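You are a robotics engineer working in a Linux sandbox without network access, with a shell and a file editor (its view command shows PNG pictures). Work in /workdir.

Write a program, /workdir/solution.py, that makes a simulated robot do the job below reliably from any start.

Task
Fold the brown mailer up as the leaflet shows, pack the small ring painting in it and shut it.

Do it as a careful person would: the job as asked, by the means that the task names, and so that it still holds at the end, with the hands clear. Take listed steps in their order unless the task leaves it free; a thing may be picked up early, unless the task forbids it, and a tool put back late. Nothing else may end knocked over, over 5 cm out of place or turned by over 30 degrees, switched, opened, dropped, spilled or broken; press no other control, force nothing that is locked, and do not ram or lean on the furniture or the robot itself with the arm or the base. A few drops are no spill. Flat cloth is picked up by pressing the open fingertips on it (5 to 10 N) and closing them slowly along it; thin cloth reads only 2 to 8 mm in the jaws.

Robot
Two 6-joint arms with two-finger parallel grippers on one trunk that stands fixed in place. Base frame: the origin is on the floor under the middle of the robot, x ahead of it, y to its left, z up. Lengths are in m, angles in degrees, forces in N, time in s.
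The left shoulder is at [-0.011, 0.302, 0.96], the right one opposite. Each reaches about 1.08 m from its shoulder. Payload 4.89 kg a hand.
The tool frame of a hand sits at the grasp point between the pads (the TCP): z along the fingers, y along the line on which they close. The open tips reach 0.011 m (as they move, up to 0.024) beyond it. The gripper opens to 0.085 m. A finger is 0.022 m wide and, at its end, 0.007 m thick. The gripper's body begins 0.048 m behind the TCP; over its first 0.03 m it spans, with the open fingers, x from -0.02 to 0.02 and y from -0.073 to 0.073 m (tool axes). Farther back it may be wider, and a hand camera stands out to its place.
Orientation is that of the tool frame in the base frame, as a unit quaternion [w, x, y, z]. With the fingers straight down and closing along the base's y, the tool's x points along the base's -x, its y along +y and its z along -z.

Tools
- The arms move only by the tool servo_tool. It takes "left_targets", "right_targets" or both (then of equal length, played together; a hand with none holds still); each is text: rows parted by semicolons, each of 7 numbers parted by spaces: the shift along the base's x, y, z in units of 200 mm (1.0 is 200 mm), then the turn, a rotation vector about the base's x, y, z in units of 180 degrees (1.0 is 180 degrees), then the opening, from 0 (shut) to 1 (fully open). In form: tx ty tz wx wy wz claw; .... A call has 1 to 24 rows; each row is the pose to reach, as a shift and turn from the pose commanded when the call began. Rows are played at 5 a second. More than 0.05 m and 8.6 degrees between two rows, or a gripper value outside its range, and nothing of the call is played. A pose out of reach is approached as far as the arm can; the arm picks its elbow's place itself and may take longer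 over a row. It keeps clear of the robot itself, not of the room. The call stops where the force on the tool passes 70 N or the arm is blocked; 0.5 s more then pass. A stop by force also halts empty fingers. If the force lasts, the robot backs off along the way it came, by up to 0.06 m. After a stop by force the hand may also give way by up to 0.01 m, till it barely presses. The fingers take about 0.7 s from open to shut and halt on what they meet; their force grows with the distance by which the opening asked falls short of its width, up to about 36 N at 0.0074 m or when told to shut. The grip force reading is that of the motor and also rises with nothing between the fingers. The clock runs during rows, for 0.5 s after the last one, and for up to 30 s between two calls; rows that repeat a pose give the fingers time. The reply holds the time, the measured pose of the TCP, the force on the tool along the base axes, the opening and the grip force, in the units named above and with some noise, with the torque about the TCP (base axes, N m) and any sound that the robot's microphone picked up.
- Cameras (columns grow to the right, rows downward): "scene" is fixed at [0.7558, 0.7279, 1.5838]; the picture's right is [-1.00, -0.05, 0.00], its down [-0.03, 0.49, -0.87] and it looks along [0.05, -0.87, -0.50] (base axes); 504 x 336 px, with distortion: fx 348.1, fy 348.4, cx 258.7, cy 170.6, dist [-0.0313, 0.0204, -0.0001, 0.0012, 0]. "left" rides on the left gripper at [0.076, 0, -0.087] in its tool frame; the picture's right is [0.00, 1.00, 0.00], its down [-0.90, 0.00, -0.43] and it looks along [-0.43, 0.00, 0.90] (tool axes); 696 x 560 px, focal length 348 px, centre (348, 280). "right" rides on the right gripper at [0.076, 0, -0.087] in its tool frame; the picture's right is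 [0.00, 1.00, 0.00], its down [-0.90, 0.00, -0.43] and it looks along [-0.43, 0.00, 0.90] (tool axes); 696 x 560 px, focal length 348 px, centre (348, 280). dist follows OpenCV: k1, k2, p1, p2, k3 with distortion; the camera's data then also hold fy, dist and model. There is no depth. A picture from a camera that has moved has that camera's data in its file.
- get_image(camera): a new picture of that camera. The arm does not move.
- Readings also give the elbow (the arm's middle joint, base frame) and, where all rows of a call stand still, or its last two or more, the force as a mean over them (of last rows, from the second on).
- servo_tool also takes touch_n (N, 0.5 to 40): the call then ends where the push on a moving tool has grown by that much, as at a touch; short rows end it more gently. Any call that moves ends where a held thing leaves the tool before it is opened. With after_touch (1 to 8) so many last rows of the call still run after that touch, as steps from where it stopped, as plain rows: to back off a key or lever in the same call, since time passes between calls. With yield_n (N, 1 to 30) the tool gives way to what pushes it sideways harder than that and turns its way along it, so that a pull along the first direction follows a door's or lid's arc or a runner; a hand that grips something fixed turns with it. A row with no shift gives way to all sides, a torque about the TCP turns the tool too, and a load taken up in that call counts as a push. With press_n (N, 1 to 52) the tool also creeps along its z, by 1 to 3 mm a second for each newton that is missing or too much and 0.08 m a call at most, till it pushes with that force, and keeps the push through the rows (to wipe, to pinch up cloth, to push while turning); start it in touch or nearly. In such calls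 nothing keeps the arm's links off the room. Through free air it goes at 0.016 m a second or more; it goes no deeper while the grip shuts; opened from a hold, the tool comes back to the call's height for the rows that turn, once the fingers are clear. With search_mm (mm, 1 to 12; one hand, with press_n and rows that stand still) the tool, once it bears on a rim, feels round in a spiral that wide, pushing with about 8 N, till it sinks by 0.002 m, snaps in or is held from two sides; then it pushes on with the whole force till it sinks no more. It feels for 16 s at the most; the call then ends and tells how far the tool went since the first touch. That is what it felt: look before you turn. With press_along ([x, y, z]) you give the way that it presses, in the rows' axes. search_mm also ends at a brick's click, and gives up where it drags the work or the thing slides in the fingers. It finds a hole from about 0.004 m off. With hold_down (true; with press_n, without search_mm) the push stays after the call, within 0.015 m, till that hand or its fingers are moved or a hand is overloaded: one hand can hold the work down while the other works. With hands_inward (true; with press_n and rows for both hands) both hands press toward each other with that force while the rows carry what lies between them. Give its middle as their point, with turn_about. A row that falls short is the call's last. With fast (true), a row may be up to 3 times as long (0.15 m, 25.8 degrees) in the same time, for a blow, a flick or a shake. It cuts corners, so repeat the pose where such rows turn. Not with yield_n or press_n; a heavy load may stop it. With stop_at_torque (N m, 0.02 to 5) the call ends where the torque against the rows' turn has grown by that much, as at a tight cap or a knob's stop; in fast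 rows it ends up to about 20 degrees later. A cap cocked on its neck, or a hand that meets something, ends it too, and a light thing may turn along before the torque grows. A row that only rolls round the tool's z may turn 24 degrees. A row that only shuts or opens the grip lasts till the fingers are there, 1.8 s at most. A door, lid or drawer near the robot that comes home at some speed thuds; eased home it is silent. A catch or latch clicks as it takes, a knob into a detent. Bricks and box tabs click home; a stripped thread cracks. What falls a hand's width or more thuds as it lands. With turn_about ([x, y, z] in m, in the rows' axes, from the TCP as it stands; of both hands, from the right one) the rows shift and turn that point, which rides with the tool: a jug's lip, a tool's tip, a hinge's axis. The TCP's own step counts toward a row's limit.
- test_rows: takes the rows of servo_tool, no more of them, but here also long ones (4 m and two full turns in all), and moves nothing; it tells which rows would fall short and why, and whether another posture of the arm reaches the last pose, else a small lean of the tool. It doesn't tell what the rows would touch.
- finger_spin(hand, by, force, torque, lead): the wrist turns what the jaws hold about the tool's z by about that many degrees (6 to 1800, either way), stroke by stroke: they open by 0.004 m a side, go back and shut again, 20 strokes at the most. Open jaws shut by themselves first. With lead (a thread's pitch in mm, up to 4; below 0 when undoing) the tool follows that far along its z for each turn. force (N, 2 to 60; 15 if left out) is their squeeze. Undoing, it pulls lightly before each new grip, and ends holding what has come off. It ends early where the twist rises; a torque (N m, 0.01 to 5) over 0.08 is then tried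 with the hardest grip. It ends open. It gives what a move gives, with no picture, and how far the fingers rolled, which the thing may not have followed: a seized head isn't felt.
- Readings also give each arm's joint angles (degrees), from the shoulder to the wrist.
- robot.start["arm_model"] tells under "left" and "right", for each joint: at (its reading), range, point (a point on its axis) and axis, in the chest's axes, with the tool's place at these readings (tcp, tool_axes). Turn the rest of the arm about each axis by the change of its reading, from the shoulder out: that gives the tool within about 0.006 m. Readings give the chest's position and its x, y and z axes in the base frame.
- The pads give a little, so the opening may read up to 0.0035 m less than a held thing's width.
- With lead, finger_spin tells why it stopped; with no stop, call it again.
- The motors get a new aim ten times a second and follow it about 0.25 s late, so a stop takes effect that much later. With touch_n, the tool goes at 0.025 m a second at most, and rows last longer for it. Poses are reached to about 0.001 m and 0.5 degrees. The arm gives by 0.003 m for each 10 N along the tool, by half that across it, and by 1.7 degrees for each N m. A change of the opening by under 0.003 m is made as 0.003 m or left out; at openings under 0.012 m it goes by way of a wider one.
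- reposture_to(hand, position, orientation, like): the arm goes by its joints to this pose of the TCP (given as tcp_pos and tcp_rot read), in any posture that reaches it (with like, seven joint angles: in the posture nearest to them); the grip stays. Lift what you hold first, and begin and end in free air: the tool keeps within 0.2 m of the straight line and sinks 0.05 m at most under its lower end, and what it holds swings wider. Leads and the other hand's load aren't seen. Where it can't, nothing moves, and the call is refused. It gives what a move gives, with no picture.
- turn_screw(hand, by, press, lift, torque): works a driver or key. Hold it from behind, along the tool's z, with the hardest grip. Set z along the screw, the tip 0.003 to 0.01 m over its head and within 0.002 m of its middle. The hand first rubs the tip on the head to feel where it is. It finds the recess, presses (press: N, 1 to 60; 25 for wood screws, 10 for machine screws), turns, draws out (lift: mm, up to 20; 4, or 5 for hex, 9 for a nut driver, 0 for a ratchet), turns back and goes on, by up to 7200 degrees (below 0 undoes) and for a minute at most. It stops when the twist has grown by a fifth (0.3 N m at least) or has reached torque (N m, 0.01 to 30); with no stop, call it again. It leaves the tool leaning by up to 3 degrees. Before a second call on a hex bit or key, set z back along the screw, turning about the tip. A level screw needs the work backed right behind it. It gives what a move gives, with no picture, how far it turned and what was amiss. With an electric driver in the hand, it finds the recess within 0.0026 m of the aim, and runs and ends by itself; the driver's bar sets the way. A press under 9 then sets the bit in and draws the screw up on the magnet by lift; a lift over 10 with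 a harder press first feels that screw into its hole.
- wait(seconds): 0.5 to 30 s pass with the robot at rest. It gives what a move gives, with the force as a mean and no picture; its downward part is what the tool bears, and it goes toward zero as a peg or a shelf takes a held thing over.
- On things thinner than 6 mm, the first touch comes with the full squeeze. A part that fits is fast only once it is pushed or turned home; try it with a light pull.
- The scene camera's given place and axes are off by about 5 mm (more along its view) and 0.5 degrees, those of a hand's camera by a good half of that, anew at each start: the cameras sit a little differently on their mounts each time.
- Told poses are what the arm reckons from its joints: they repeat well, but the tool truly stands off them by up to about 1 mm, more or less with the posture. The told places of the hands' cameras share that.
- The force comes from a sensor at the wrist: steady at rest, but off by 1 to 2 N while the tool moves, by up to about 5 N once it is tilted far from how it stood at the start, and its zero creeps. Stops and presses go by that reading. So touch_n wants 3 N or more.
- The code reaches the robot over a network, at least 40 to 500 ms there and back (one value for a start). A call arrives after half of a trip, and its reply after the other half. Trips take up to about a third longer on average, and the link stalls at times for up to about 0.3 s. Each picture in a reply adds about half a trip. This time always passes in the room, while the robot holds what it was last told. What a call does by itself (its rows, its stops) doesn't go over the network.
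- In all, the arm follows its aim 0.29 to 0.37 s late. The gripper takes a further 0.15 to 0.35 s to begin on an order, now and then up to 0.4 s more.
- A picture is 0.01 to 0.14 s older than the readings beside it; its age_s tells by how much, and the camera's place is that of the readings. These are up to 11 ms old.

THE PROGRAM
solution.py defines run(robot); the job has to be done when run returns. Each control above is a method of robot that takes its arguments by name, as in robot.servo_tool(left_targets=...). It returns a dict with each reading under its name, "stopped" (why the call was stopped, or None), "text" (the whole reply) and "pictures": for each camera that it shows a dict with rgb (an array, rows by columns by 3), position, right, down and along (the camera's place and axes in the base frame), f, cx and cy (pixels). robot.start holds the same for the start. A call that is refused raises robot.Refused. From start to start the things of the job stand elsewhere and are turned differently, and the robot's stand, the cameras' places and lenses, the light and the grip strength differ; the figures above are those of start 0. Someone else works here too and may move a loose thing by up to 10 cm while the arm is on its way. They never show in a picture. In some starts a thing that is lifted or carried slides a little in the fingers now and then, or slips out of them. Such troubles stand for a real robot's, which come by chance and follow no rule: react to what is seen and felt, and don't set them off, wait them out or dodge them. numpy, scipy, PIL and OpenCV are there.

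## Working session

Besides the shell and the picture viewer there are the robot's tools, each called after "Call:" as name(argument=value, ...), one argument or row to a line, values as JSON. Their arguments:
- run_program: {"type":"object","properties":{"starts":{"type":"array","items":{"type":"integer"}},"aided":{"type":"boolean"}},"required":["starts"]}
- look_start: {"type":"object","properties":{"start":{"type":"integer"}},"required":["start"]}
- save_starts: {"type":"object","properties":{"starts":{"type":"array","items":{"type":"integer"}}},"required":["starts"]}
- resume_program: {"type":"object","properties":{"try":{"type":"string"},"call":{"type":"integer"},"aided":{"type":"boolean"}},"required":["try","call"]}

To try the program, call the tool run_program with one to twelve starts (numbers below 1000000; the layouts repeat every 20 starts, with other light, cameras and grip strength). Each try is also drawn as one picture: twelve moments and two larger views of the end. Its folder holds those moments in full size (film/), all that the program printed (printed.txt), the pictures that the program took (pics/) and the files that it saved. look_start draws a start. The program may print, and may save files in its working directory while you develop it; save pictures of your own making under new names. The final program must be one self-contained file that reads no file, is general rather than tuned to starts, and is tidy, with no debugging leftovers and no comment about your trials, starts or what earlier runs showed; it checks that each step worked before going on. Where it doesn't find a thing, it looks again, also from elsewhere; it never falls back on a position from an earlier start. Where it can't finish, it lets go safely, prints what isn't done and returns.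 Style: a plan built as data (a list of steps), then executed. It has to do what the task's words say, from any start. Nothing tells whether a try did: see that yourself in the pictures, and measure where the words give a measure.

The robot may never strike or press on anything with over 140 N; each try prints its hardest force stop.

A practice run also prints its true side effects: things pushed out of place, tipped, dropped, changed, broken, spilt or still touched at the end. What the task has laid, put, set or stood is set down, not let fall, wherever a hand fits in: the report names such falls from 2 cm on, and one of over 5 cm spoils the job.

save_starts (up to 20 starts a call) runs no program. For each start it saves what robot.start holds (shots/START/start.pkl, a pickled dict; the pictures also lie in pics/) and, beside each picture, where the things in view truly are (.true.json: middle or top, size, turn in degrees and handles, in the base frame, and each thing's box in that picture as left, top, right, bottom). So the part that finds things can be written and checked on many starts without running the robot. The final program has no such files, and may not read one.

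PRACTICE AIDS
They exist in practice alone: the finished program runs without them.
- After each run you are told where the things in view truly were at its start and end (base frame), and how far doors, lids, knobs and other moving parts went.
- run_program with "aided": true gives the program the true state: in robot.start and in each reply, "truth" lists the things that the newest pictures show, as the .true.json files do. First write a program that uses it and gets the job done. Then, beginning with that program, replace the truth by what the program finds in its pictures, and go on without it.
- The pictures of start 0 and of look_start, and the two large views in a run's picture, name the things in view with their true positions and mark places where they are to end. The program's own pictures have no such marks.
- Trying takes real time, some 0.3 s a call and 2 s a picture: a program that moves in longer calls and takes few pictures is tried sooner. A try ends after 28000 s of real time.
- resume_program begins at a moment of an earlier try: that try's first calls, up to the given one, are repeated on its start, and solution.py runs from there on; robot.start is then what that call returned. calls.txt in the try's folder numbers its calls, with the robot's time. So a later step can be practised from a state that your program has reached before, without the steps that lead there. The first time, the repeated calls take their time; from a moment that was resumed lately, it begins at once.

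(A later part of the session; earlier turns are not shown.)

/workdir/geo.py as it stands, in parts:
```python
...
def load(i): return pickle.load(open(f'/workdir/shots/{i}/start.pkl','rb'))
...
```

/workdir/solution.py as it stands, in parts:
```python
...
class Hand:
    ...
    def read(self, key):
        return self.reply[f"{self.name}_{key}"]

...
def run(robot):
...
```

View /workdir/v/all_scene.png

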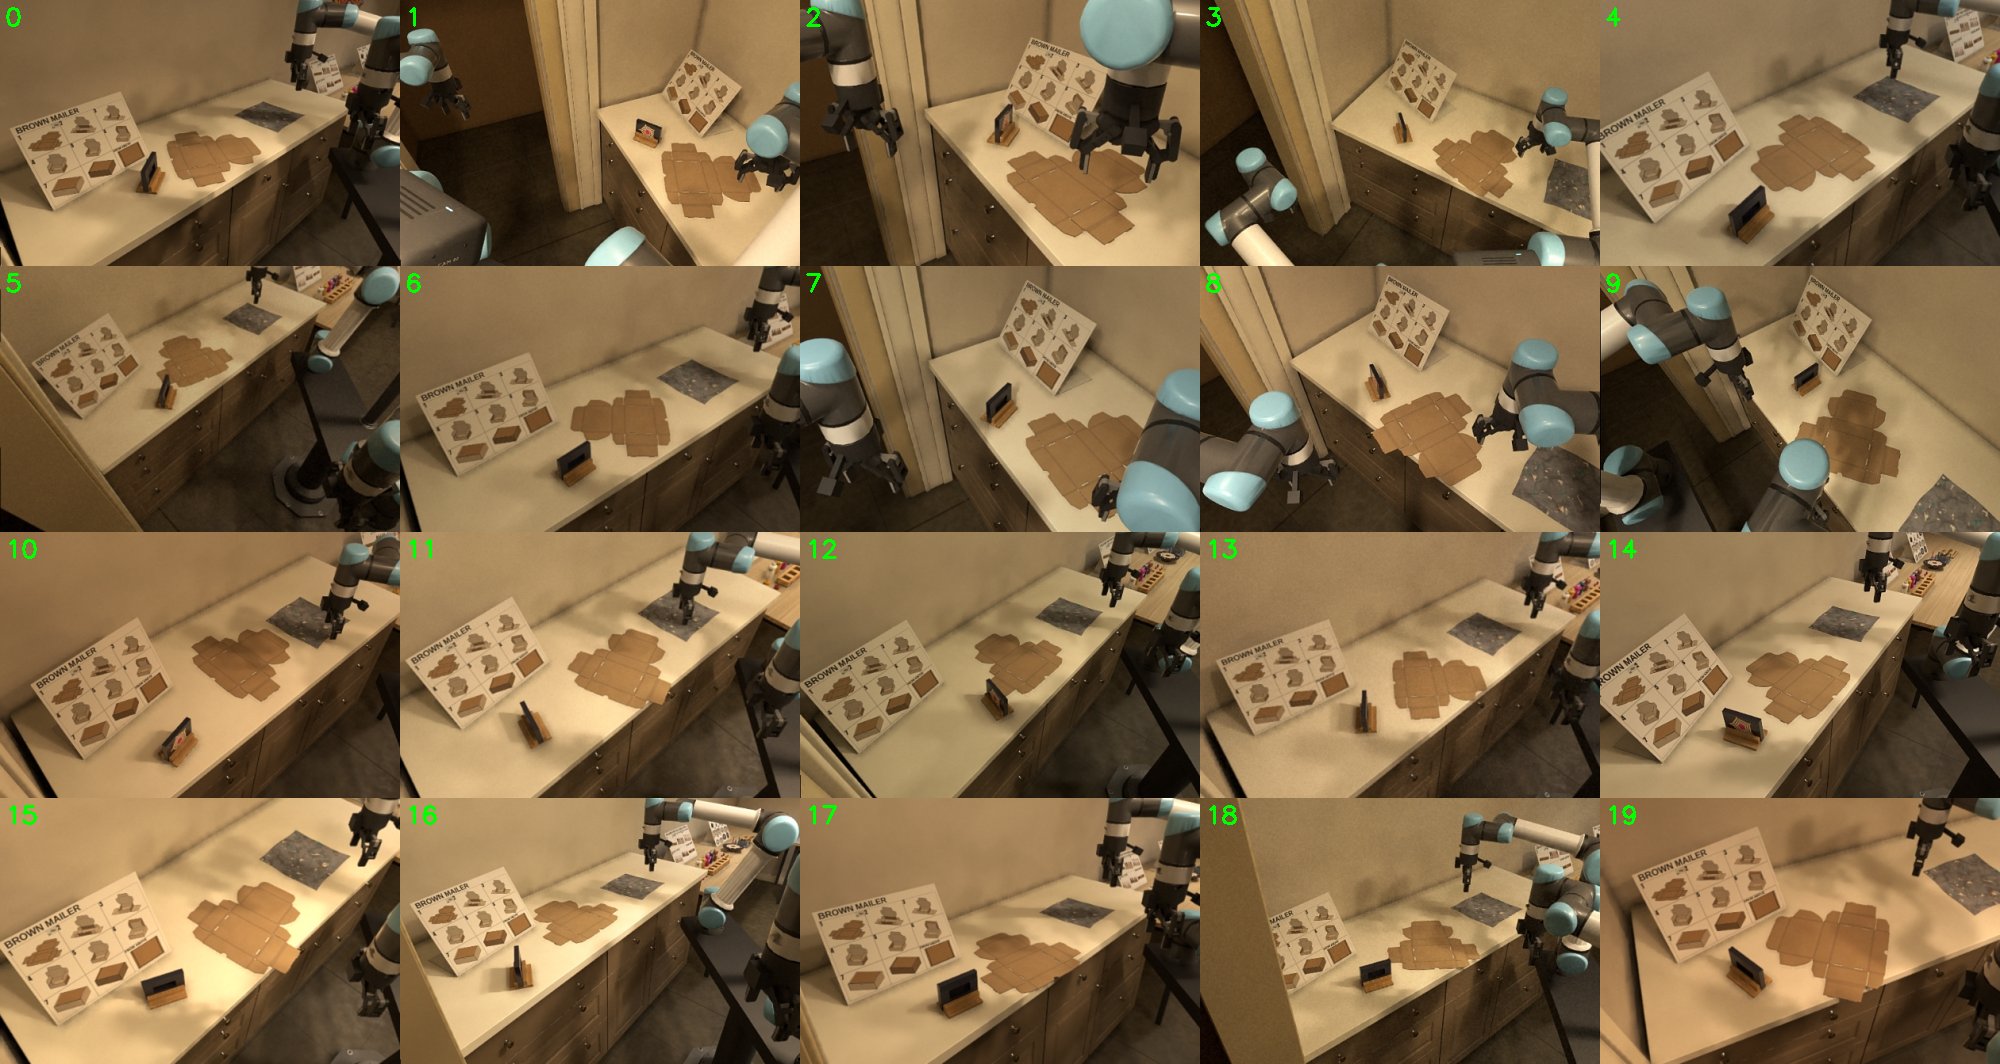

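View /workdir/v/all_right.png

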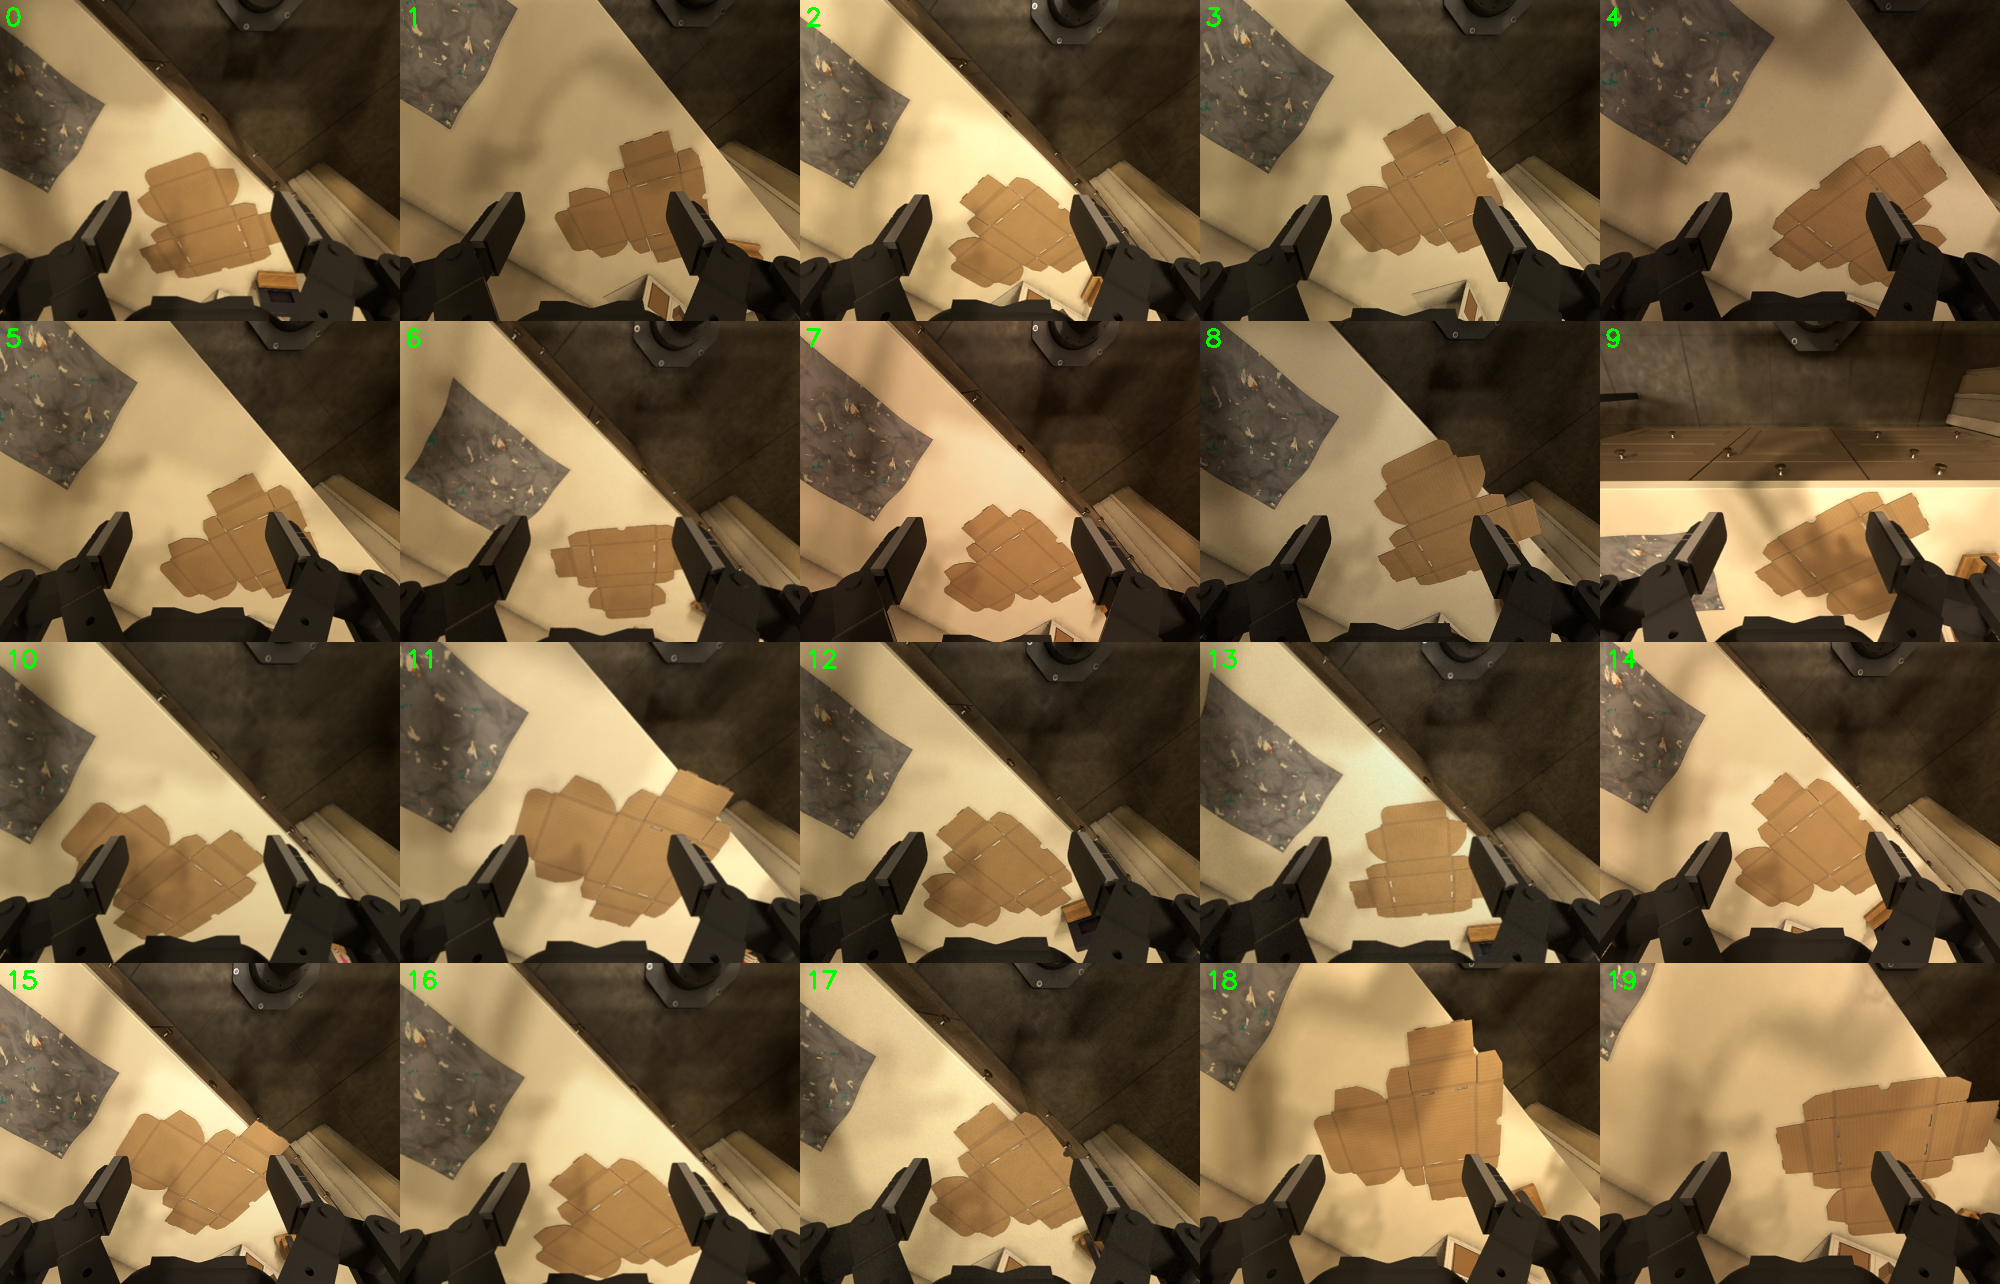

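```bash
cd /workdir && for r in 029 030 031 039 040 041 042 046; do echo "== $r"; python3 - <<EOF
s=open('runs/${r}_start2/solution.py').read(); i=s.rfind('def run(')
if '$r' in ('039','040','041'): print(s[i:])
EOF
cut -c1-420 runs/${r}_start2/printed.txt | tail -32; done
```

```text
== 029
box [-2.2 96.2  0. ] rel -89.3 back 80, front 81, R outer -2 ([0.691, -0.219, 0.912], 135.0, 0)
hold       t92 l tip [62.3  0.6  4.3] w0.0 F [ 1.7  0.6 10.4] back 80, front 81, R outer -2 ([0.691, -0.22, 0.912], 135.0, 0)  
[ 68.1305 254.6623 238.4   ]
ear        t101 r tip [-66.4  26.8  14.7] w0.0 F [-3.7  2.3  0.6] back 76, front 81, L back ear 137, R outer -2 ([0.692, -0.22, 0.912], 135.0, 0)  
ear out    t105 r tip [-125.7   27.5   15.1] w0.0 F [-3.   2.8  1.3] back 75, front 81, L back ear 78, R outer -2 ([0.692, -0.22, 0.912], 135.0, 0)  
ear        t114 r tip [-67.2 -26.1  26.3] w0.0 F [-1.6  1.   0. ] back 75, front 80, L back ear 78, L front ear 138, R outer -2 ([0.691, -0.22, 0.912], 135.0, 0)  
ear out    t118 r tip [-126.9  -26.7   26.1] w0.0 F [-1.1  0.5 -0.4] back 75, front 78, L back ear 78, L front ear 77, R outer -2 ([0.691, -0.22, 0.912], 135.0, 0)  
box [-1.8 96.7  0. ] rel -89.4 back 75, front 78, L back ear 78, L front ear 77, R outer -2 ([0.691, -0.22, 0.912], 135.0, 0)
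on ears    t124 r tip [-96.   -0.4  52.1] w44.4 F [-1.3  0.1  0.6] back 76, front 79, L back ear 78, L front ear 77, R outer -2 ([0.691, -0.22, 0.912], 135.0, 0) {'stopped in row 1 (right hand)': "the force on the tool changed by as much as was asked; the commanded pose now lies on the row's line, as far along as the tool got"} stopped in row 1 (right hand): the force on the tool changed
box [-1.8 96.7  0. ] rel -89.4 back 76, front 79, L back ear 78, L front ear 77, R outer -2 ([0.691, -0.22, 0.912], 135.0, 0)
52.0903157737983
drag       t126 r tip [-88.6   0.5  51.4] w41.1 F [-2.2  0.9  3.4] back 78, front 80, L back ear 86, L front ear 81, R outer -2 ([0.691, -0.22, 0.912], 135.0, 0)  
drag       t127 r tip [-80.6   0.2  50.4] w41.4 F [-1.7  0.9  3.7] back 79, front 81, L back ear 96, L front ear 92, R outer -2 ([0.691, -0.22, 0.912], 135.0, 0)  
drag       t129 r tip [-72.    0.5  47.9] w44.4 F [-1.7  0.9  3.5] back 82, front 85, L back ear 107, L front ear 102, R outer -2 ([0.691, -0.22, 0.912], 135.0, 0)  
drag       t131 r tip [-66.3   0.4  46.8] w47.7 F [-1.6  1.1  4.2] back 84, front 86, L back ear 115, L front ear 111, R outer -2 ([0.691, -0.22, 0.912], 135.0, 0)  
pressed    t134 r tip [-66.7  -0.1  38.7] w50.0 F [-1.  -0.3 10.4] back 92, front 92, L back ear 113, L front ear 110, lid -8, R outer -2 ([0.691, -0.22, 0.912], 135.0, 0)  
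box [-1.8 96.7  0. ] rel -89.4 back 92, front 92, L back ear 113, L front ear 110, lid -8, R outer -2 ([0.691, -0.22, 0.912], 135.0, 0)
box [-2.  96.9  0. ] rel -89.5 back 90, front 92, L back ear 102, L front ear 104, lid -5, R outer -2 ([0.692, -0.22, 0.913], 135.0, 0)
box [-2.  96.9  0. ] rel -89.5 back 90, front 92, L back ear 102, L front ear 104, lid -5, R outer -2 ([0.692, -0.22, 0.913], 135.0, 0)
== 030
box [-1.8 96.7  0. ] rel -89.4 back 75, front 78, L back ear 78, L front ear 77, R outer -2 ([0.691, -0.22, 0.912], 135.0, 0)
on ears    t125 r tip [-91.9  -0.6  56.5] w80.3 F [-0.9 -0.1  0.1] back 76, front 78, L back ear 78, L front ear 77, R outer -2 ([0.692, -0.22, 0.912], 135.0, 0) {'stopped in row 1 (right hand)': "the force on the tool changed by as much as was asked; the commanded pose now lies on the row's line, as far along as the tool got"} stopped in row 1 (right hand): the force on the tool changed
box [-1.9 96.8  0. ] rel -89.4 back 76, front 78, L back ear 78, L front ear 77, R outer -2 ([0.692, -0.22, 0.912], 135.0, 0)
56.40031428619774
drag       t127 r tip [-87.9   0.9  55.6] w77.0 F [-2.   0.7  3.5] back 78, front 80, L back ear 85, L front ear 80, R outer -2 ([0.692, -0.22, 0.912], 135.0, 0)  
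drag       t129 r tip [-83.    0.8  54.7] w74.7 F [-1.9  0.6  4.1] back 79, front 81, L back ear 93, L front ear 88, R outer -2 ([0.692, -0.22, 0.912], 135.0, 0)  
drag       t130 r tip [-78.5   0.5  53. ] w75.5 F [-2.4  0.9  5.2] back 83, front 84, L back ear 99, L front ear 95, R outer -2 ([0.691, -0.22, 0.912], 135.0, 0)  
drag       t131 r tip [-73.3   0.2  51.9] w75.9 F [-3.2  0.4  7.1] back 84, front 86, L back ear 108, L front ear 104, lid -2, R outer -2 ([0.691, -0.22, 0.912], 135.0, 0)  
box [-1.8 96.7  0. ] rel -89.4 back 84, front 86, L back ear 108, L front ear 105, lid -2, R outer -2 ([0.691, -0.22, 0.912], 135.0, 0)
pressed    t139 r tip [-72.9   0.5  49. ] w77.0 F [-1.2 -0.8 17. ] back 88, front 91, L back ear 109, L front ear 105, lid -10, R outer -2 ([0.691, -0.22, 0.912], 135.0, 0)  
box [-1.8 96.7  0. ] rel -89.4 back 88, front 91, L back ear 109, L front ear 105, lid -10, R outer -2 ([0.691, -0.22, 0.912], 135.0, 0)
box [-1.8 96.7  0. ] rel -89.4 back 88, front 91, L back ear 109, L front ear 104, lid -10, R outer -2 ([0.691, -0.22, 0.912], 135.0, 0)
alone      t142 r tip [-73.    0.2  48.8] w77.0 F [-1.1 -1.  17. ] back 88, front 91, L back ear 109, L front ear 104, lid -10, R outer -2 ([0.691, -0.22, 0.912], 135.0, 0)  
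== 031
box [-1.8 96.7  0. ] rel -89.4 back 88, front 91, L back ear 109, L front ear 104, lid -10, R outer -2 ([0.691, -0.22, 0.912], 135.0, 0)
ear top    t150 l tip [62.4 27.4 12.8] w0.0 F [ 1.8  0.9 -0.7] back 88, front 91, L back ear 108, L front ear 104, lid -11, R back ear 145, R outer -2 ([0.692, -0.22, 0.913], 135.0, 0)  
ear out    t154 l tip [186.7  27.5  12.9] w0.0 F [ 0.7  1.4 -0.7] back 88, front 91, L back ear 108, L front ear 104, lid -11, R back ear 81, R outer -2 ([0.691, -0.22, 0.912], 135.0, 0)  
ear top    t160 l tip [ 62.1 -26.7  13.5] w0.0 F [ 2.2  1.8 -0.6] back 88, front 92, L back ear 107, L front ear 100, lid -11, R back ear 81, R front ear 151, R outer -2 ([0.689, -0.221, 0.912], 137.0, 0)  
ear out    t164 l tip [187.2 -26.5  13.4] w0.0 F [ 0.8  1.3 -0.5] back 89, front 92, L back ear 107, L front ear 100, lid -12, R front ear 85, R outer -2 ([0.689, -0.221, 0.912], 137.0, 0)  
box [ 0.5 95.5  0. ] rel -87.6 back 89, front 92, L back ear 107, L front ear 100, lid -12, R back ear 81, R front ear 85, R outer -2 ([0.689, -0.221, 0.912], 137.0, 0)
under      t168 l tip [134.4  -9.  -24.4] w0.0 F [ 2.   1.8 -0.7] back 90, front 92, L back ear 108, L front ear 100, lid -12, R back ear 81, R front ear 85, R outer 3 ([0.689, -0.221, 0.912], 137.0, 0)  
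outer      t171 l tip [94.4 -8.8 42. ] w0.0 F [ 3.7  1.4 -0.4] back 89, front 92, L back ear 109, L front ear 101, lid -12, R back ear 90, R front ear 90, R outer 88 ([0.689, -0.221, 0.914], 137.0, 1)  
half       t174 l tip [79.2 -8.9 55.8] w46.2 F [ 3.3 -0.3  1.8] back 90, front 92, L back ear 109, L front ear 101, lid -13, R back ear 90, R front ear 90, R inner 12, R outer 90, R top 51 ([0.69, -0.221, 0.912], 136.0, 0)  
3/4        t176 l tip [73.8 -8.7 49.8] w47.4 F [ 2.1 -0.4  3.3] back 90, front 92, L back ear 109, L front ear 101, lid -13, R back ear 90, R front ear 90, R inner 21, R outer 90, R top 69 ([0.69, -0.221, 0.912], 136.0, 0)  
vertical   t178 l tip [73.  -8.6 42.3] w47.7 F [1.6 0.8 5.4] back 90, front 92, L back ear 109, L front ear 101, lid -13, R back ear 90, R front ear 90, R inner 41, R outer 90, R top 71 ([0.69, -0.221, 0.912], 136.0, 0)  
box [ 0.2 96.1  0. ] rel -88.2 back 90, front 92, L back ear 109, L front ear 101, R back ear 90, R front ear 90, R inner 41, R outer 90, R top 71 ([0.69, -0.221, 0.912], 136.0, 0)
down       t180 l tip [71.6 -8.6 17.2] w44.8 F [-0.6  0.3  1.9] back 90, front 92, L back ear 109, L front ear 101, R back ear 90, R front ear 90, R inner 38, R outer 90, R top 98 ([0.69, -0.221, 0.912], 136.0, 0)  
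box [ 0.4 96.3  0. ] rel -88.3 back 90, front 92, L back ear 109, L front ear 101, lid -13, R back ear 90, R front ear 90, R inner 38, R outer 90, R top 98 ([0.69, -0.221, 0.912], 136.0, 0)
closing    t184 l tip [82.4 -8.7 16.9] w24.4 F [-1.7 -0.1  2.6] back 90, front 92, L back ear 109, L front ear 101, lid -13, R back ear 90, R front ear 90, R inner 60, R outer 90, R top 99 ([0.689, -0.221, 0.912], 136.0, 0)  
box [ 0.5 96.1  0. ] rel -88.3 back 90, front 92, L back ear 109, L front ear 101, lid -13, R back ear 90, R front ear 90, R inner 60, R outer 90, R top 99 ([0.689, -0.221, 0.912], 136.0, 0)
closing    t185 l tip [86.3 -7.4 16.9] w19.6 F [-6.5  0.6  2.6] back 90, front 91, L back ear 107, L front ear 98, lid -12, R back ear 90, R front ear 90, R inner 79, R outer 89, R top 86 ([0.688, -0.221, 0.912], 137.0, 0)  
closed     t188 l tip [89.1 -7.3 17.7] w14.1 F [-6.3  1.5  2.8] back 90, front 92, L back ear 107, L front ear 98, lid -12, R back ear 90, R front ear 90, R inner 102, R outer 89, R top 72 ([0.688, -0.221, 0.912], 137.0, 0)  
box [ 1.2 94.8  0. ] rel -87.5 back 90, front 92, L back ear 107, L front ear 98, lid -12, R back ear 90, R front ear 90, R inner 102, R outer 89, R top 72 ([0.688, -0.221, 0.912], 137.0, 0)
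opened     t190 l tip [89.3 -7.3 18.3] w30.3 F [-0.9  0.1  0.6] back 90, front 92, L back ear 107, L front ear 98, R back ear 90, R front ear 90, R inner 104, R outer 90, R top 70 ([0.688, -0.221, 0.913], 137.0, 0)  
box [ 1.4 94.7  0. ] rel -87.4 back 90, front 92, L back ear 107, L front ear 98, R back ear 90, R front ear 90, R inner 104, R outer 90, R top 71 ([0.688, -0.221, 0.913], 137.0, 0)
== 039
def run(robot):
    ONLY.append("right"); w=setup(robot,2); E=w.E; L=w.L; R=w.R; side=1
    box=seebox(w,'left'); L.pose=opened(L.pose,45); R.pose=opened(R.pose,74)
    for i in range(14):
        R.move(moved(R.pose,UP*(1.5 if i<3 else 0.6)*MM),settle=2); say(R,'ease',box); print(walls(R.reply))
        if max(walls(R.reply))<89.7: break
    p=L.pose
    L.play([opened(p,o) for o in (38,31,25)]); say(L,'closing',box)
    L.play([opened(moved(p,UP*z*MM),o) for z,o in ((1,21),(2,17),(3,13),(3.5,9),(3.5,6),(3.5,6))]); say(L,'closing',box)
    seebox(w,'left')
    for i in range(3):
        L.move(moved(L.pose,-UP*2*MM),settle=1); say(L,'down',box)
    L.grip(30); say(L,'opened',box); L.rise(70); seebox(w,'left')

box [ 0.4 96.3  0. ] rel -88.3 back 90, front 92, R back ear 90, R front ear 90, R inner 38, R outer 90, R top 98 ([0.69, -0.221, 0.912], 136.0, 0)
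ease       t182 r tip [-73.3  -0.8  48. ] w77.3 F [-1.5 -1.3 15.8] back 90, front 92, R back ear 90, R front ear 90, R inner 38, R outer 90, R top 98 ([0.69, -0.221, 0.912], 136.0, 0)  
(91.5, 89.5)
ease       t184 r tip [-73.3  -0.7  48.2] w77.0 F [-1.  -0.6 13.6] back 90, front 91, R back ear 90, R front ear 90, R inner 38, R outer 90, R top 98 ([0.69, -0.221, 0.912], 136.0, 0)  
(91.4, 89.5)
ease       t186 r tip [-73.5  -0.9  48.6] w77.0 F [-0.9  0.1 10.1] back 89, front 91, R back ear 90, R front ear 90, R inner 38, R outer 90, R top 98 ([0.69, -0.221, 0.912], 136.0, 0)  
(91.0, 89.1)
ease       t187 r tip [-73.5  -0.9  48.7] w77.0 F [-1.  0. 10.] back 89, front 91, R back ear 90, R front ear 90, R inner 38, R outer 90, R top 98 ([0.69, -0.221, 0.912], 136.0, 0)  
(91.0, 89.1)
ease       t189 r tip [-73.4  -0.   49. ] w76.2 F [-2.5  0.2  8.8] back 88, front 91, R back ear 90, R front ear 90, R inner 38, R outer 90, R top 98 ([0.69, -0.221, 0.912], 136.0, 0)  
(90.9, 88.1)
ease       t190 r tip [-73.4  -0.   49. ] w76.2 F [-2.5  0.2  8.6] back 88, front 91, R back ear 90, R front ear 90, R inner 38, R outer 90, R top 98 ([0.69, -0.221, 0.912], 136.0, 0)  
(90.9, 88.1)
ease       t192 r tip [-73.4  -0.   49.3] w76.2 F [-1.3  0.3  8.1] back 88, front 90, R back ear 90, R front ear 90, R inner 38, R outer 90, R top 98 ([0.69, -0.221, 0.912], 136.0, 0)  
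(90.5, 87.8)
ease       t193 r tip [-73.4  -0.1  49.5] w76.2 F [-1.3  0.3  7.9] back 88, front 90, R back ear 90, R front ear 90, R inner 38, R outer 90, R top 98 ([0.69, -0.221, 0.912], 136.0, 0)  
(90.4, 87.7)
ease       t195 r tip [-73.6   0.2  50. ] w75.9 F [-1.4  0.4  6.8] back 87, front 90, R back ear 90, R front ear 90, R inner 38, R outer 90, R top 98 ([0.69, -0.221, 0.912], 136.0, 0)  
(89.6, 87.0)
closing    t198 l tip [72.8 -8.  15.8] w25.9 F [ 2.5 -0.1  3. ] back 88, front 90, R back ear 90, R front ear 90, R inner 58, R outer 90, R top 99 ([0.695, -0.229, 0.912], 135.0, 0)  
closing    t201 l tip [71.9 -8.6 18.5] w20.7 F [-0.5  0.8  1.3] back 85, front 85, R back ear 89, R front ear 89, R inner 76, R outer 89, R top 88 ([0.698, -0.23, 0.914], 136.0, 1)  
box [  0.7 108.8   0. ] rel -88.8 back 85, front 85, R back ear 89, R front ear 89, R inner 76, R outer 89, R top 88 ([0.698, -0.23, 0.914], 136.0, 1)
down       t202 l tip [71.9 -8.4 17.3] w20.0 F [0.4 0.8 2.3] back 85, front 85, R back ear 89, R front ear 89, R inner 80, R outer 89, R top 85 ([0.699, -0.231, 0.913], 136.0, 0)  
down       t204 l tip [71.2 -8.2 16.6] w19.6 F [1.8 1.  5.8] back 84, front 84, R back ear 89, R front ear 89, R inner 82, R outer 89, R top 84 ([0.7, -0.231, 0.912], 136.0, 0)  
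down       t205 l tip [71.3 -8.3 16.5] w18.9 F [2.1 0.7 8.6] back 84, front 84, R back ear 89, R front ear 89, R inner 84, R outer 89, R top 82 ([0.7, -0.231, 0.912], 136.0, 0)  
opened     t208 l tip [71.2 -8.3 17.6] w30.0 F [-0.5  0.2  1.7] back 84, front 84, R back ear 89, R front ear 89, R inner 79, R outer 88, R top 78 ([0.699, -0.23, 0.912], 136.0, 0)  
box [-6.  98.9  0. ] rel -86.8 back 84, front 84, R back ear 89, R front ear 89, R inner 69, R outer 87, R top 76 ([0.696, -0.219, 0.954], 138.0, 15)
== 040
def run(robot):
    ONLY.append("right"); w=setup(robot,2); E=w.E; L=w.L; R=w.R; side=1
    box=seebox(w,'left'); L.pose=opened(L.pose,45); R.pose=opened(R.pose,74)
    S=lambda *a,**k: side_pose(box,side,*a,**k)
    for o,z in ((37,15),(30,11),(24,9),(19,9),(14,9.5),(9,10)):
        L.play([S(95,z,90,o)]*2); say(L,'closing',box)
    L.play([opened(L.pose,5)]*2); say(L,'closing',box)
    seebox(w,'left')
    for i in range(2):
        L.move(moved(L.pose,-UP*2*MM),settle=1); say(L,'down',box)
    L.grip(30); say(L,'opened',box); L.rise(70); seebox(w,'left')

box [ 0.4 96.3  0. ] rel -88.3 back 87, front 90, R back ear 90, R front ear 90, R inner 38, R outer 90, R top 98 ([0.69, -0.221, 0.912], 136.0, 0)
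closing    t197 l tip [76.5 -8.  15.5] w36.6 F [1.7 0.4 2.8] back 87, front 90, R back ear 90, R front ear 90, R inner 46, R outer 90, R top 99 ([0.69, -0.221, 0.912], 136.0, 0)  
closing    t199 l tip [80.5 -7.7 11.8] w29.2 F [ 2.5 -0.2  5.5] back 87, front 90, R back ear 90, R front ear 90, R inner 56, R outer 90, R top 99 ([0.69, -0.221, 0.912], 136.0, 0)  
closing    t201 l tip [82.2 -8.1 10.4] w25.9 F [-1.1  0.4  5.2] back 87, front 89, R back ear 90, R front ear 90, R inner 61, R outer 89, R top 98 ([0.69, -0.221, 0.912], 136.0, 0)  
closing    t202 l tip [83.7 -7.9 10.4] w23.7 F [-3.  -0.2  4.2] back 87, front 89, R back ear 89, R front ear 90, R inner 71, R outer 89, R top 91 ([0.69, -0.221, 0.912], 136.0, 0)  
closing    t204 l tip [85.9 -7.9 10.8] w20.0 F [-3.3  0.1  3.4] back 86, front 89, R back ear 89, R front ear 90, R inner 85, R outer 89, R top 82 ([0.689, -0.221, 0.912], 136.0, 0)  
closing    t207 l tip [89.2 -7.8 11.1] w13.3 F [-2.7  1.7  5.2] back 86, front 89, R back ear 90, R front ear 90, R inner 105, R outer 90, R top 70 ([0.689, -0.221, 0.912], 136.0, 0)  
closing    t210 l tip [90.6 -8.1 10.9] w9.2 F [-0.2  1.6  3.1] back 86, front 89, R back ear 90, R front ear 90, R inner 109, R outer 90, R top 71 ([0.689, -0.221, 0.912], 136.0, 0)  
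box [ 0.4 96.   0. ] rel -88.5 back 86, front 89, R back ear 90, R front ear 90, R inner 109, R outer 90, R top 71 ([0.689, -0.221, 0.912], 136.0, 0)
down       t211 l tip [90.6 -8.1 10.9] w9.2 F [0.3 1.  7. ] back 86, front 89, R back ear 90, R front ear 90, R inner 109, R outer 90, R top 71 ([0.689, -0.221, 0.912], 136.0, 0)  
down       t213 l tip [90.5 -8.1 10.9] w9.2 F [ 0.5  1.  10.3] back 86, front 89, R back ear 90, R front ear 90, R inner 109, R outer 90, R top 71 ([0.689, -0.221, 0.912], 136.0, 0)  
opened     t215 l tip [90.6 -8.1 11.7] w30.3 F [-0.6  0.2  0.8] back 86, front 89, R back ear 90, R front ear 90, R inner 102, R outer 90, R top 77 ([0.689, -0.221, 0.913], 136.0, 0)  
box [ 0.5 95.8  0. ] rel -88.5 back 86, front 89, R back ear 90, R front ear 90, R inner 102, R outer 90, R top 77 ([0.689, -0.221, 0.913], 136.0, 0)
== 041
def run(robot):
    ONLY.append("right"); w=setup(robot,2); E=w.E; L=w.L; R=w.R; side=1
    box=seebox(w,'left'); L.pose=opened(L.pose,0); R.pose=opened(R.pose,74)
    S=lambda *a,**k: side_pose(box,side,*a,**k)
    L.move(S(87,66,90,0),settle=2)
    for z in (59,57,55,53,51,49,47):
        L.move(S(87,z,90,0),settle=1); say(L,'press',box); print(L.reply['text'][-200:] if 'sound' in L.reply['text'] or 'click' in L.reply['text'] else '')
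    L.rise(40); seebox(w,'left')

box [ 0.5 95.8  0. ] rel -88.5 back 86, front 89, R front ear 90, R inner 102, R outer 90, R top 77 ([0.689, -0.221, 0.912], 136.0, 0)
press      t220 l tip [86.5 -7.5 59.1] w0.0 F [-0.3  0.1  1.3] back 86, front 89, R front ear 90, R inner 101, R outer 90, R top 78 ([0.689, -0.221, 0.913], 136.0, 0)  

press      t221 l tip [86.7 -7.7 57.5] w0.0 F [-0.4  0.   1.8] back 86, front 89, R front ear 90, R inner 100, R outer 90, R top 79 ([0.689, -0.221, 0.912], 136.0, 0)  

press      t223 l tip [86.6 -7.7 57.1] w0.0 F [-0.3  0.5  4.6] back 86, front 89, R front ear 90, R inner 99, R outer 90, R top 81 ([0.689, -0.221, 0.912], 136.0, 0) {'heard': 'click, click'} 

left joints allow a turn about the tool's z of: [70.0, -270.0]
chest position: [-0.0001, 0.0, 0.9598]
chest axes: [[1.0, 0.0, 0.0001], [0.0, 1.0, -0.0001], [-0.0001, 0.0001, 1.0]]
heard: click, click
press      t224 l tip [86.5 -7.7 57. ] w0.0 F [0.2 0.2 7.8] back 86, front 89, R front ear 90, R inner 99, R outer 90, R top 81 ([0.689, -0.221, 0.912], 136.0, 0)  

press      t225 l tip [86.4 -7.7 57.1] w0.0 F [-0.1  0.6 11.9] back 86, front 89, R front ear 90, R inner 99, R outer 90, R top 81 ([0.689, -0.221, 0.912], 136.0, 0)  

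press      t227 l tip [85.9 -7.7 56.6] w0.0 F [-0.2  0.4 14.7] back 86, front 89, R front ear 90, R inner 95, R outer 90, R top 84 ([0.689, -0.221, 0.912], 136.0, 0)  

press      t228 l tip [85.5 -7.8 56. ] w0.0 F [-0.8  0.3 17.3] back 86, front 89, R front ear 90, R inner 92, R outer 90, R top 89 ([0.689, -0.221, 0.912], 136.0, 0)  

box [ 2.9 95.4  0. ] rel -88.4 back 87, front 89, R front ear 90, R inner 90, R outer 89, R top 89 ([0.687, -0.222, 0.913], 136.0, 0)
== 042
box [ 2.9 95.4  0. ] rel -88.4 back 87, front 89, L back ear 106, L front ear 77, lid -2, R back ear 90, R front ear 90, R inner 90, R outer 89, R top 89 ([0.687, -0.222, 0.913], 136.0, 0)
up         t233 r tip [-74.   -3.1 118.7] w79.9 F [-1.3  0.9 -0.6] back 87, front 89, L back ear 78, L front ear 77, R back ear 90, R front ear 90, R inner 90, R outer 89, R top 89 ([0.687, -0.224, 0.912], 135.0, 0)  
box [ 4.5 96.7  0. ] rel -89.6 back 87, front 89, L back ear 78, L front ear 77, R front ear 90, R inner 90, R outer 89, R top 89 ([0.687, -0.224, 0.912], 135.0, 0)
pinched    t241 r tip [ -0.2 -62.1  22. ] w3.0 F [-0.6  1.   0.1] back 88, front 90, L back ear 78, L front ear 77, R back ear 90, R front ear 90, R inner 90, R outer 90, R top 89 ([0.687, -0.224, 0.913], 135.0, 0)  
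turned     t248 r tip [  0.4 -62.9  22.7] w3.0 F [ 0.6 -0.9 -0.3] back 88, front 90, L back ear 78, L front ear 77, R back ear 90, R front ear 90, R inner 90, R outer 90, R top 89 ([0.686, -0.219, 0.913], -46.0, 0)  
box [ 1.4 91.9  0. ] rel 89.7 back 88, front 90, L back ear 78, L front ear 77, R back ear 90, R front ear 90, R inner 90, R outer 90, R top 89 ([0.686, -0.219, 0.912], -46.0, 0)
== 046
box [ 1.2 92.   0. ] rel 89.7 back 88, front 90, L back ear 78, L front ear 77 ([0.686, -0.219, 0.912], -46.0, 0)
hold       t264 r tip [38.1  0.4  5.8] w0.0 F [-0.9 -3.4 16.1] back 88, front 90, L back ear 78, L front ear 77 ([0.686, -0.219, 0.912], -46.0, 0)  
under      t272 l tip [-136.1   -8.8  -24.9] w0.0 F [-2.5 -1.5 -0.3] back 88, front 90, L back ear 78, L front ear 77, L outer 3 ([0.686, -0.219, 0.912], -46.0, 0)  
outer      t275 l tip [-95.8  -8.1  41.8] w0.0 F [-4.  -0.8 -0.2] back 87, front 87, L back ear 89, L front ear 89, L outer 88 ([0.686, -0.219, 0.912], -46.0, 0)  
vertical   t279 l tip [-73.2  -8.3  40.4] w45.5 F [-0.1 -0.1  3.4] back 87, front 88, L back ear 90, L front ear 90, L inner 12, L outer 90, L top 99 ([0.686, -0.219, 0.912], -46.0, 0)  
down       t281 l tip [-73.1  -8.   18.4] w45.9 F [ 0.7 -1.1  3.3] back 88, front 88, L back ear 90, L front ear 90, L inner 35, L outer 90, L top 99 ([0.686, -0.219, 0.912], -46.0, 0)  
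closed     t286 l tip [-90.6  -8.3  12.4] w9.2 F [ 7.2 -0.6  4. ] back 88, front 88, L back ear 90, L front ear 90, L inner 109, L outer 90, L top 71 ([0.686, -0.219, 0.912], -46.0, 0)  
opened     t289 l tip [-91.1  -8.5  13.6] w30.3 F [ 1.3 -0.1  0.3] back 88, front 88, L back ear 90, L front ear 90, L inner 101, L outer 90, L top 78 ([0.686, -0.219, 0.912], -46.0, 0)  
touch      t294 l tip [-86.9  -7.8  57.2] w0.0 F [-0.   0.3  1.5] back 89, front 89, L back ear 90, L front ear 90, L inner 97, L outer 90, L top 82 ([0.686, -0.219, 0.912], -46.0, 0) {'heard': 'click, click', 'stopped in row 1 (left hand)': "the force on the tool changed by as much as was asked; the commanded pose now lies on the row's line, as far along as the tool got"} stopped in row 1 (left hand): the force on t
press      t296 l tip [-86.1  -8.   55.4] w0.0 F [ 0.5  0.5 16.8] back 89, front 89, L back ear 90, L front ear 90, L inner 86, L outer 90, L top 95 ([0.686, -0.219, 0.912], -46.0, 0)  
box [ 1.2 91.9  0. ] rel 89.5 L back ear 90, L front ear 90, L inner 85, L outer 90, L top 94 ([0.686, -0.219, 0.912], -46.0, 0)
```

```bash
cd /workdir && python3 - <<'EOF'
import pickle,numpy as np
for k in range(20):
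    s=pickle.load(open(f'shots/{k}/start.pkl','rb'))
    print(k,{c:{x:(np.round(v,3).tolist() if x!='model' else v) for x,v in p.items() if x not in('rgb','position','right','down','along')}|{'sh':p['rgb'].shape} for c,p in s['pictures'].items() if c!='left'}, s['left_tcp_pos'],s['right_tcp_pos'])
print(s.keys())
EOF
cat shots/0/pics/000_right.true.json | head -c 1500
```

```text
0 {'scene': {'f': 348.1, 'cx': 258.7, 'cy': 170.6, 'fy': 348.4, 'dist': [-0.031, 0.02, -0.0, 0.001, 0.0], 'model': 'radial', 'age_s': 0.074, 'sh': (336, 504, 3)}, 'right': {'f': 347.5, 'cx': 348.0, 'cy': 280.0, 'age_s': 0.029, 'sh': (560, 696, 3)}} [0.3817, 0.0687, 1.2163] [0.4695, -0.3062, 1.234]
1 {'scene': {'f': 356.0, 'cx': 258.7, 'cy': 170.6, 'fy': 356.4, 'dist': [-0.031, 0.02, -0.0, 0.001, 0.0], 'model': 'radial', 'age_s': 0.071, 'sh': (336, 504, 3)}, 'right': {'f': 347.5, 'cx': 348.0, 'cy': 280.0, 'age_s': 0.032, 'sh': (560, 696, 3)}} [0.4235, 0.5031, 1.249] [0.4856, -0.5005, 1.2471]
2 {'scene': {'f': 435.8, 'cx': 258.7, 'cy': 170.6, 'fy': 436.2, 'dist': [-0.031, 0.02, -0.0, 0.001, 0.0], 'model': 'radial', 'age_s': 0.066, 'sh': (336, 504, 3)}, 'right': {'f': 347.5, 'cx': 348.0, 'cy': 280.0, 'age_s': 0.083, 'sh': (560, 696, 3)}} [0.466, 0.0863, 1.171] [0.409, -0.3834, 1.2429]
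3 {'scene': {'f': 435.8, 'cx': 258.7, 'cy': 170.6, 'fy': 436.2, 'dist': [-0.031, 0.02, -0.0, 0.001, 0.0], 'model': 'radial', 'age_s': 0.103, 'sh': (336, 504, 3)}, 'right': {'f': 347.5, 'cx': 348.0, 'cy': 280.0, 'age_s': 0.102, 'sh': (560, 696, 3)}} [0.4196, 0.5055, 1.2301] [0.4499, -0.4394, 1.2375]
4 {'scene': {'f': 414.6, 'cx': 258.7, 'cy': 170.6, 'fy': 415.0, 'dist': [-0.031, 0.02, -0.0, 0.001, 0.0], 'model': 'radial', 'age_s': 0.099, 'sh': (336, 504, 3)}, 'right': {'f': 347.5, 'cx': 348.0, 'cy': 280.0, 'age_s': 0.095, 'sh': (560, 696, 3)}} [0.4719, 0.0472, 1.1523] [0.545, -0.4946, 1.1689]
5 {'scene': {'f': 321.3, 'cx': 258.7, 'cy': 170.6, 'fy': 321.7, 'dist': [-0.031, 0.02, -0.0, 0.001, 0.0], 'model': 'radial', 'age_s': 0.09, 'sh': (336, 504, 3)}, 'right': {'f': 347.5, 'cx': 348.0, 'cy': 280.0, 'age_s': 0.035, 'sh': (560, 696, 3)}} [0.4104, 0.5275, 1.1921] [0.478, -0.4588, 1.2106]
6 {'scene': {'f': 391.0, 'cx': 258.7, 'cy': 170.6, 'fy': 391.5, 'dist': [-0.031, 0.02, -0.0, 0.001, 0.0], 'model': 'radial', 'age_s': 0.051, 'sh': (336, 504, 3)}, 'right': {'f': 347.5, 'cx': 348.0, 'cy': 280.0, 'age_s': 0.043, 'sh': (560, 696, 3)}} [0.4669, 0.0817, 1.1688] [0.4021, -0.3908, 1.2543]
7 {'scene': {'f': 435.8, 'cx': 258.7, 'cy': 170.6, 'fy': 436.2, 'dist': [-0.031, 0.02, -0.0, 0.001, 0.0], 'model': 'radial', 'age_s': 0.055, 'sh': (336, 504, 3)}, 'right': {'f': 347.5, 'cx': 348.0, 'cy': 280.0, 'age_s': 0.043, 'sh': (560, 696, 3)}} [0.3799, 0.0795, 1.2355] [0.4027, -0.3906, 1.2509]
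8 {'scene': {'f': 368.9, 'cx': 258.7, 'cy': 170.6, 'fy': 369.3, 'dist': [-0.031, 0.02, -0.0, 0.001, 0.0], 'model': 'radial', 'age_s': 0.026, 'sh': (336, 504, 3)}, 'right': {'f': 347.5, 'cx': 348.0, 'cy': 280.0, 'age_s': 0.048, 'sh': (560, 696, 3)}} [0.4562, 0.13, 1.1869] [0.524, -0.3423, 1.2266]
9 {'scene': {'f': 301.4, 'cx': 258.7, 'cy': 170.6, 'fy': 301.8, 'dist': [-0.031, 0.02, -0.0, 0.001, 0.0], 'model': 'radial', 'age_s': 0.107, 'sh': (336, 504, 3)}, 'right': {'f': 347.5, 'cx': 348.0, 'cy': 280.0, 'age_s': 0.094, 'sh': (560, 696, 3)}} [0.497, 0.2592, 1.2435] [0.4652, -0.0926, 1.18]
10 {'scene': {'f': 435.8, 'cx': 258.7, 'cy': 170.6, 'fy': 436.2, 'dist': [-0.031, 0.02, -0.0, 0.001, 0.0], 'model': 'radial', 'age_s': 0.041, 'sh': (336, 504, 3)}, 'right': {'f': 347.5, 'cx': 348.0, 'cy': 280.0, 'age_s': 0.037, 'sh': (560, 696, 3)}} [0.4297, 0.4871, 1.197] [0.5007, -0.4023, 1.1578]
11 {'scene': {'f': 388.5, 'cx': 258.7, 'cy': 170.6, 'fy': 388.9, 'dist': [-0.031, 0.02, -0.0, 0.001, 0.0], 'model': 'radial', 'age_s': 0.115, 'sh': (336, 504, 3)}, 'right': {'f': 347.5, 'cx': 348.0, 'cy': 280.0, 'age_s': 0.045, 'sh': (560, 696, 3)}} [0.3854, 0.0456, 1.2249] [0.4981, -0.4281, 1.1507]
12 {'scene': {'f': 348.5, 'cx': 258.7, 'cy': 170.6, 'fy': 348.9, 'dist': [-0.031, 0.02, -0.0, 0.001, 0.0], 'model': 'radial', 'age_s': 0.123, 'sh': (336, 504, 3)}, 'right': {'f': 347.5, 'cx': 348.0, 'cy': 280.0, 'age_s': 0.111, 'sh': (560, 696, 3)}} [0.388, -0.0064, 1.2008] [0.4277, -0.3625, 1.2261]
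13 {'scene': {'f': 378.2, 'cx': 258.7, 'cy': 170.6, 'fy': 378.6, 'dist': [-0.031, 0.02, -0.0, 0.001, 0.0], 'model': 'radial', 'age_s': 0.094, 'sh': (336, 504, 3)}, 'right': {'f': 347.5, 'cx': 348.0, 'cy': 280.0, 'age_s': 0.031, 'sh': (560, 696, 3)}} [0.4641, 0.0968, 1.1874] [0.4462, -0.3392, 1.244]
14 {'scene': {'f': 368.4, 'cx': 258.7, 'cy': 170.6, 'fy': 368.7, 'dist': [-0.031, 0.02, -0.0, 0.001, 0.0], 'model': 'radial', 'age_s': 0.023, 'sh': (336, 504, 3)}, 'right': {'f': 347.5, 'cx': 348.0, 'cy': 280.0, 'age_s': 0.031, 'sh': (560, 696, 3)}} [0.3879, 0.0211, 1.2284] [0.4583, -0.3867, 1.2391]
15 {'scene': {'f': 423.0, 'cx': 258.7, 'cy': 170.6, 'fy': 423.5, 'dist': [-0.031, 0.02, -0.0, 0.001, 0.0], 'model': 'radial', 'age_s': 0.018, 'sh': (336, 504, 3)}, 'right': {'f': 347.5, 'cx': 348.0, 'cy': 280.0, 'age_s': 0.046, 'sh': (560, 696, 3)}} [0.474, 0.0189, 1.1739] [0.3883, -0.4043, 1.2376]
16 {'scene': {'f': 368.4, 'cx': 258.7, 'cy': 170.6, 'fy': 368.8, 'dist': [-0.031, 0.02, -0.0, 0.001, 0.0], 'model': 'radial', 'age_s': 0.023, 'sh': (336, 504, 3)}, 'right': {'f': 347.5, 'cx': 348.0, 'cy': 280.0, 'age_s': 0.048, 'sh': (560, 696, 3)}} [0.4198, 0.5043, 1.2104] [0.4035, -0.4461, 1.1512]
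17 {'scene': {'f': 390.3, 'cx': 258.7, 'cy': 170.6, 'fy': 390.7, 'dist': [-0.031, 0.02, -0.0, 0.001, 0.0], 'model': 'radial', 'age_s': 0.086, 'sh': (336, 504, 3)}, 'right': {'f': 347.5, 'cx': 348.0, 'cy': 280.0, 'age_s': 0.082, 'sh': (560, 696, 3)}} [0.4675, 0.0753, 1.1733] [0.4941, -0.2647, 1.2168]
18 {'scene': {'f': 435.8, 'cx': 258.7, 'cy': 170.6, 'fy': 436.2, 'dist': [-0.031, 0.02, -0.0, 0.001, 0.0], 'model': 'radial', 'age_s': 0.034, 'sh': (336, 504, 3)}, 'right': {'f': 347.5, 'cx': 348.0, 'cy': 280.0, 'age_s': 0.021, 'sh': (560, 696, 3)}} [0.3873, 0.0264, 1.1908] [0.5697, -0.4276, 1.209]
19 {'scene': {'f': 435.8, 'cx': 258.7, 'cy': 170.6, 'fy': 436.2, 'dist': [-0.031, 0.02, -0.0, 0.001, 0.0], 'model': 'radial', 'age_s': 0.08, 'sh': (336, 504, 3)}, 'right': {'f': 347.5, 'cx': 348.0, 'cy': 280.0, 'age_s': 0.028, 'sh': (560, 696, 3)}} [0.3877, -0.0004, 1.2082] [0.5614, -0.5008, 1.1701]
dict_keys(['stopped', 'text', 't', 'left_tcp_pos', 'left_tcp_rot', 'left_ft_force', 'left_wrist_torque', 'left_gripper_width', 'left_grip_force', 'left_joint angles', 'left_elbow', 'right_tcp_pos', 'right_tcp_rot', 'right_ft_force', 'right_wrist_torque', 'right_gripper_width', 'right_grip_force', 'right_joint angles', 'right_elbow', 'chest position', 'chest axes', 'pictures', 'arm_model'])
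{"time_s": 0.0, "things": [{"name": "brown mailer", "centre": [0.853, -0.271, 0.913], "size": [0.186, 0.123, 0.003], "yaw": 111.0, "tilt": 0, "foot_top_z": [0.911, 0.914], "box": [302, 383, 436, 465]}, {"name": "small ring painting", "centre": [1.008, -0.072, 0.967], "size": [0.127, 0.089, 0.017], "yaw": 85.0, "tilt": 90, "foot_top_z": [0.923, 1.012], "box": [443, 489, 522, 554]}, {"name": "brown mailer inside", "top": [0.85, -0.272, 0.914], "size": [0.142, 0.096], "yaw": 111.0}, {"name": "brown mailer tuck flap", "centre": [0.613, -0.362, 0.912], "handles": [[0.599, -0.368, 0.912]], "moves": "turns", "axis": [-0.36, 0.93, 0.0], "pivot": [0.635, -0.354, 0.912], "now": 0.0, "shut_open": [90.0, 0.0], "box": [252, 266, 367, 328]}, {"name": "brown mailer right lid wing", "centre": [0.652, -0.239, 0.913], "handles": [[0.634, -0.228, 0.913]], "moves": "turns", "axis": [0.93, 0.36, 0.0], "pivot": [0.663, -0.256, 0.913], "now": 0.0, "shut_open": [90.0, 0.0], "box": [372, 294, 416, 358]}, {"name": "brown mailer lid", "centre": [0.69, -0.333, 0.913], "moves": "turns", "axis": [-0.36, 0.93, 0.0], "pivot": [0.746, -0.311, 0.913], "now": 0.0, "shut_open": [90.0, 0.0], "box": [258, 290, 398, 390]}, {"name": "brown mailer left lid wing", "centre": [0.725, -0.428, 0.913], "handles": [[0.718, -0.449, 0.913]], "moves": "turns", "axis": [-0.93, -0.36, 0.0], "pivot": [0.721, -0.409, 0.913], "now": 0.0, "shut_open": [90.0, 0.0], "box": [238, 332, 294, 390]}, {"name": "brown mailer right back ear"
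```

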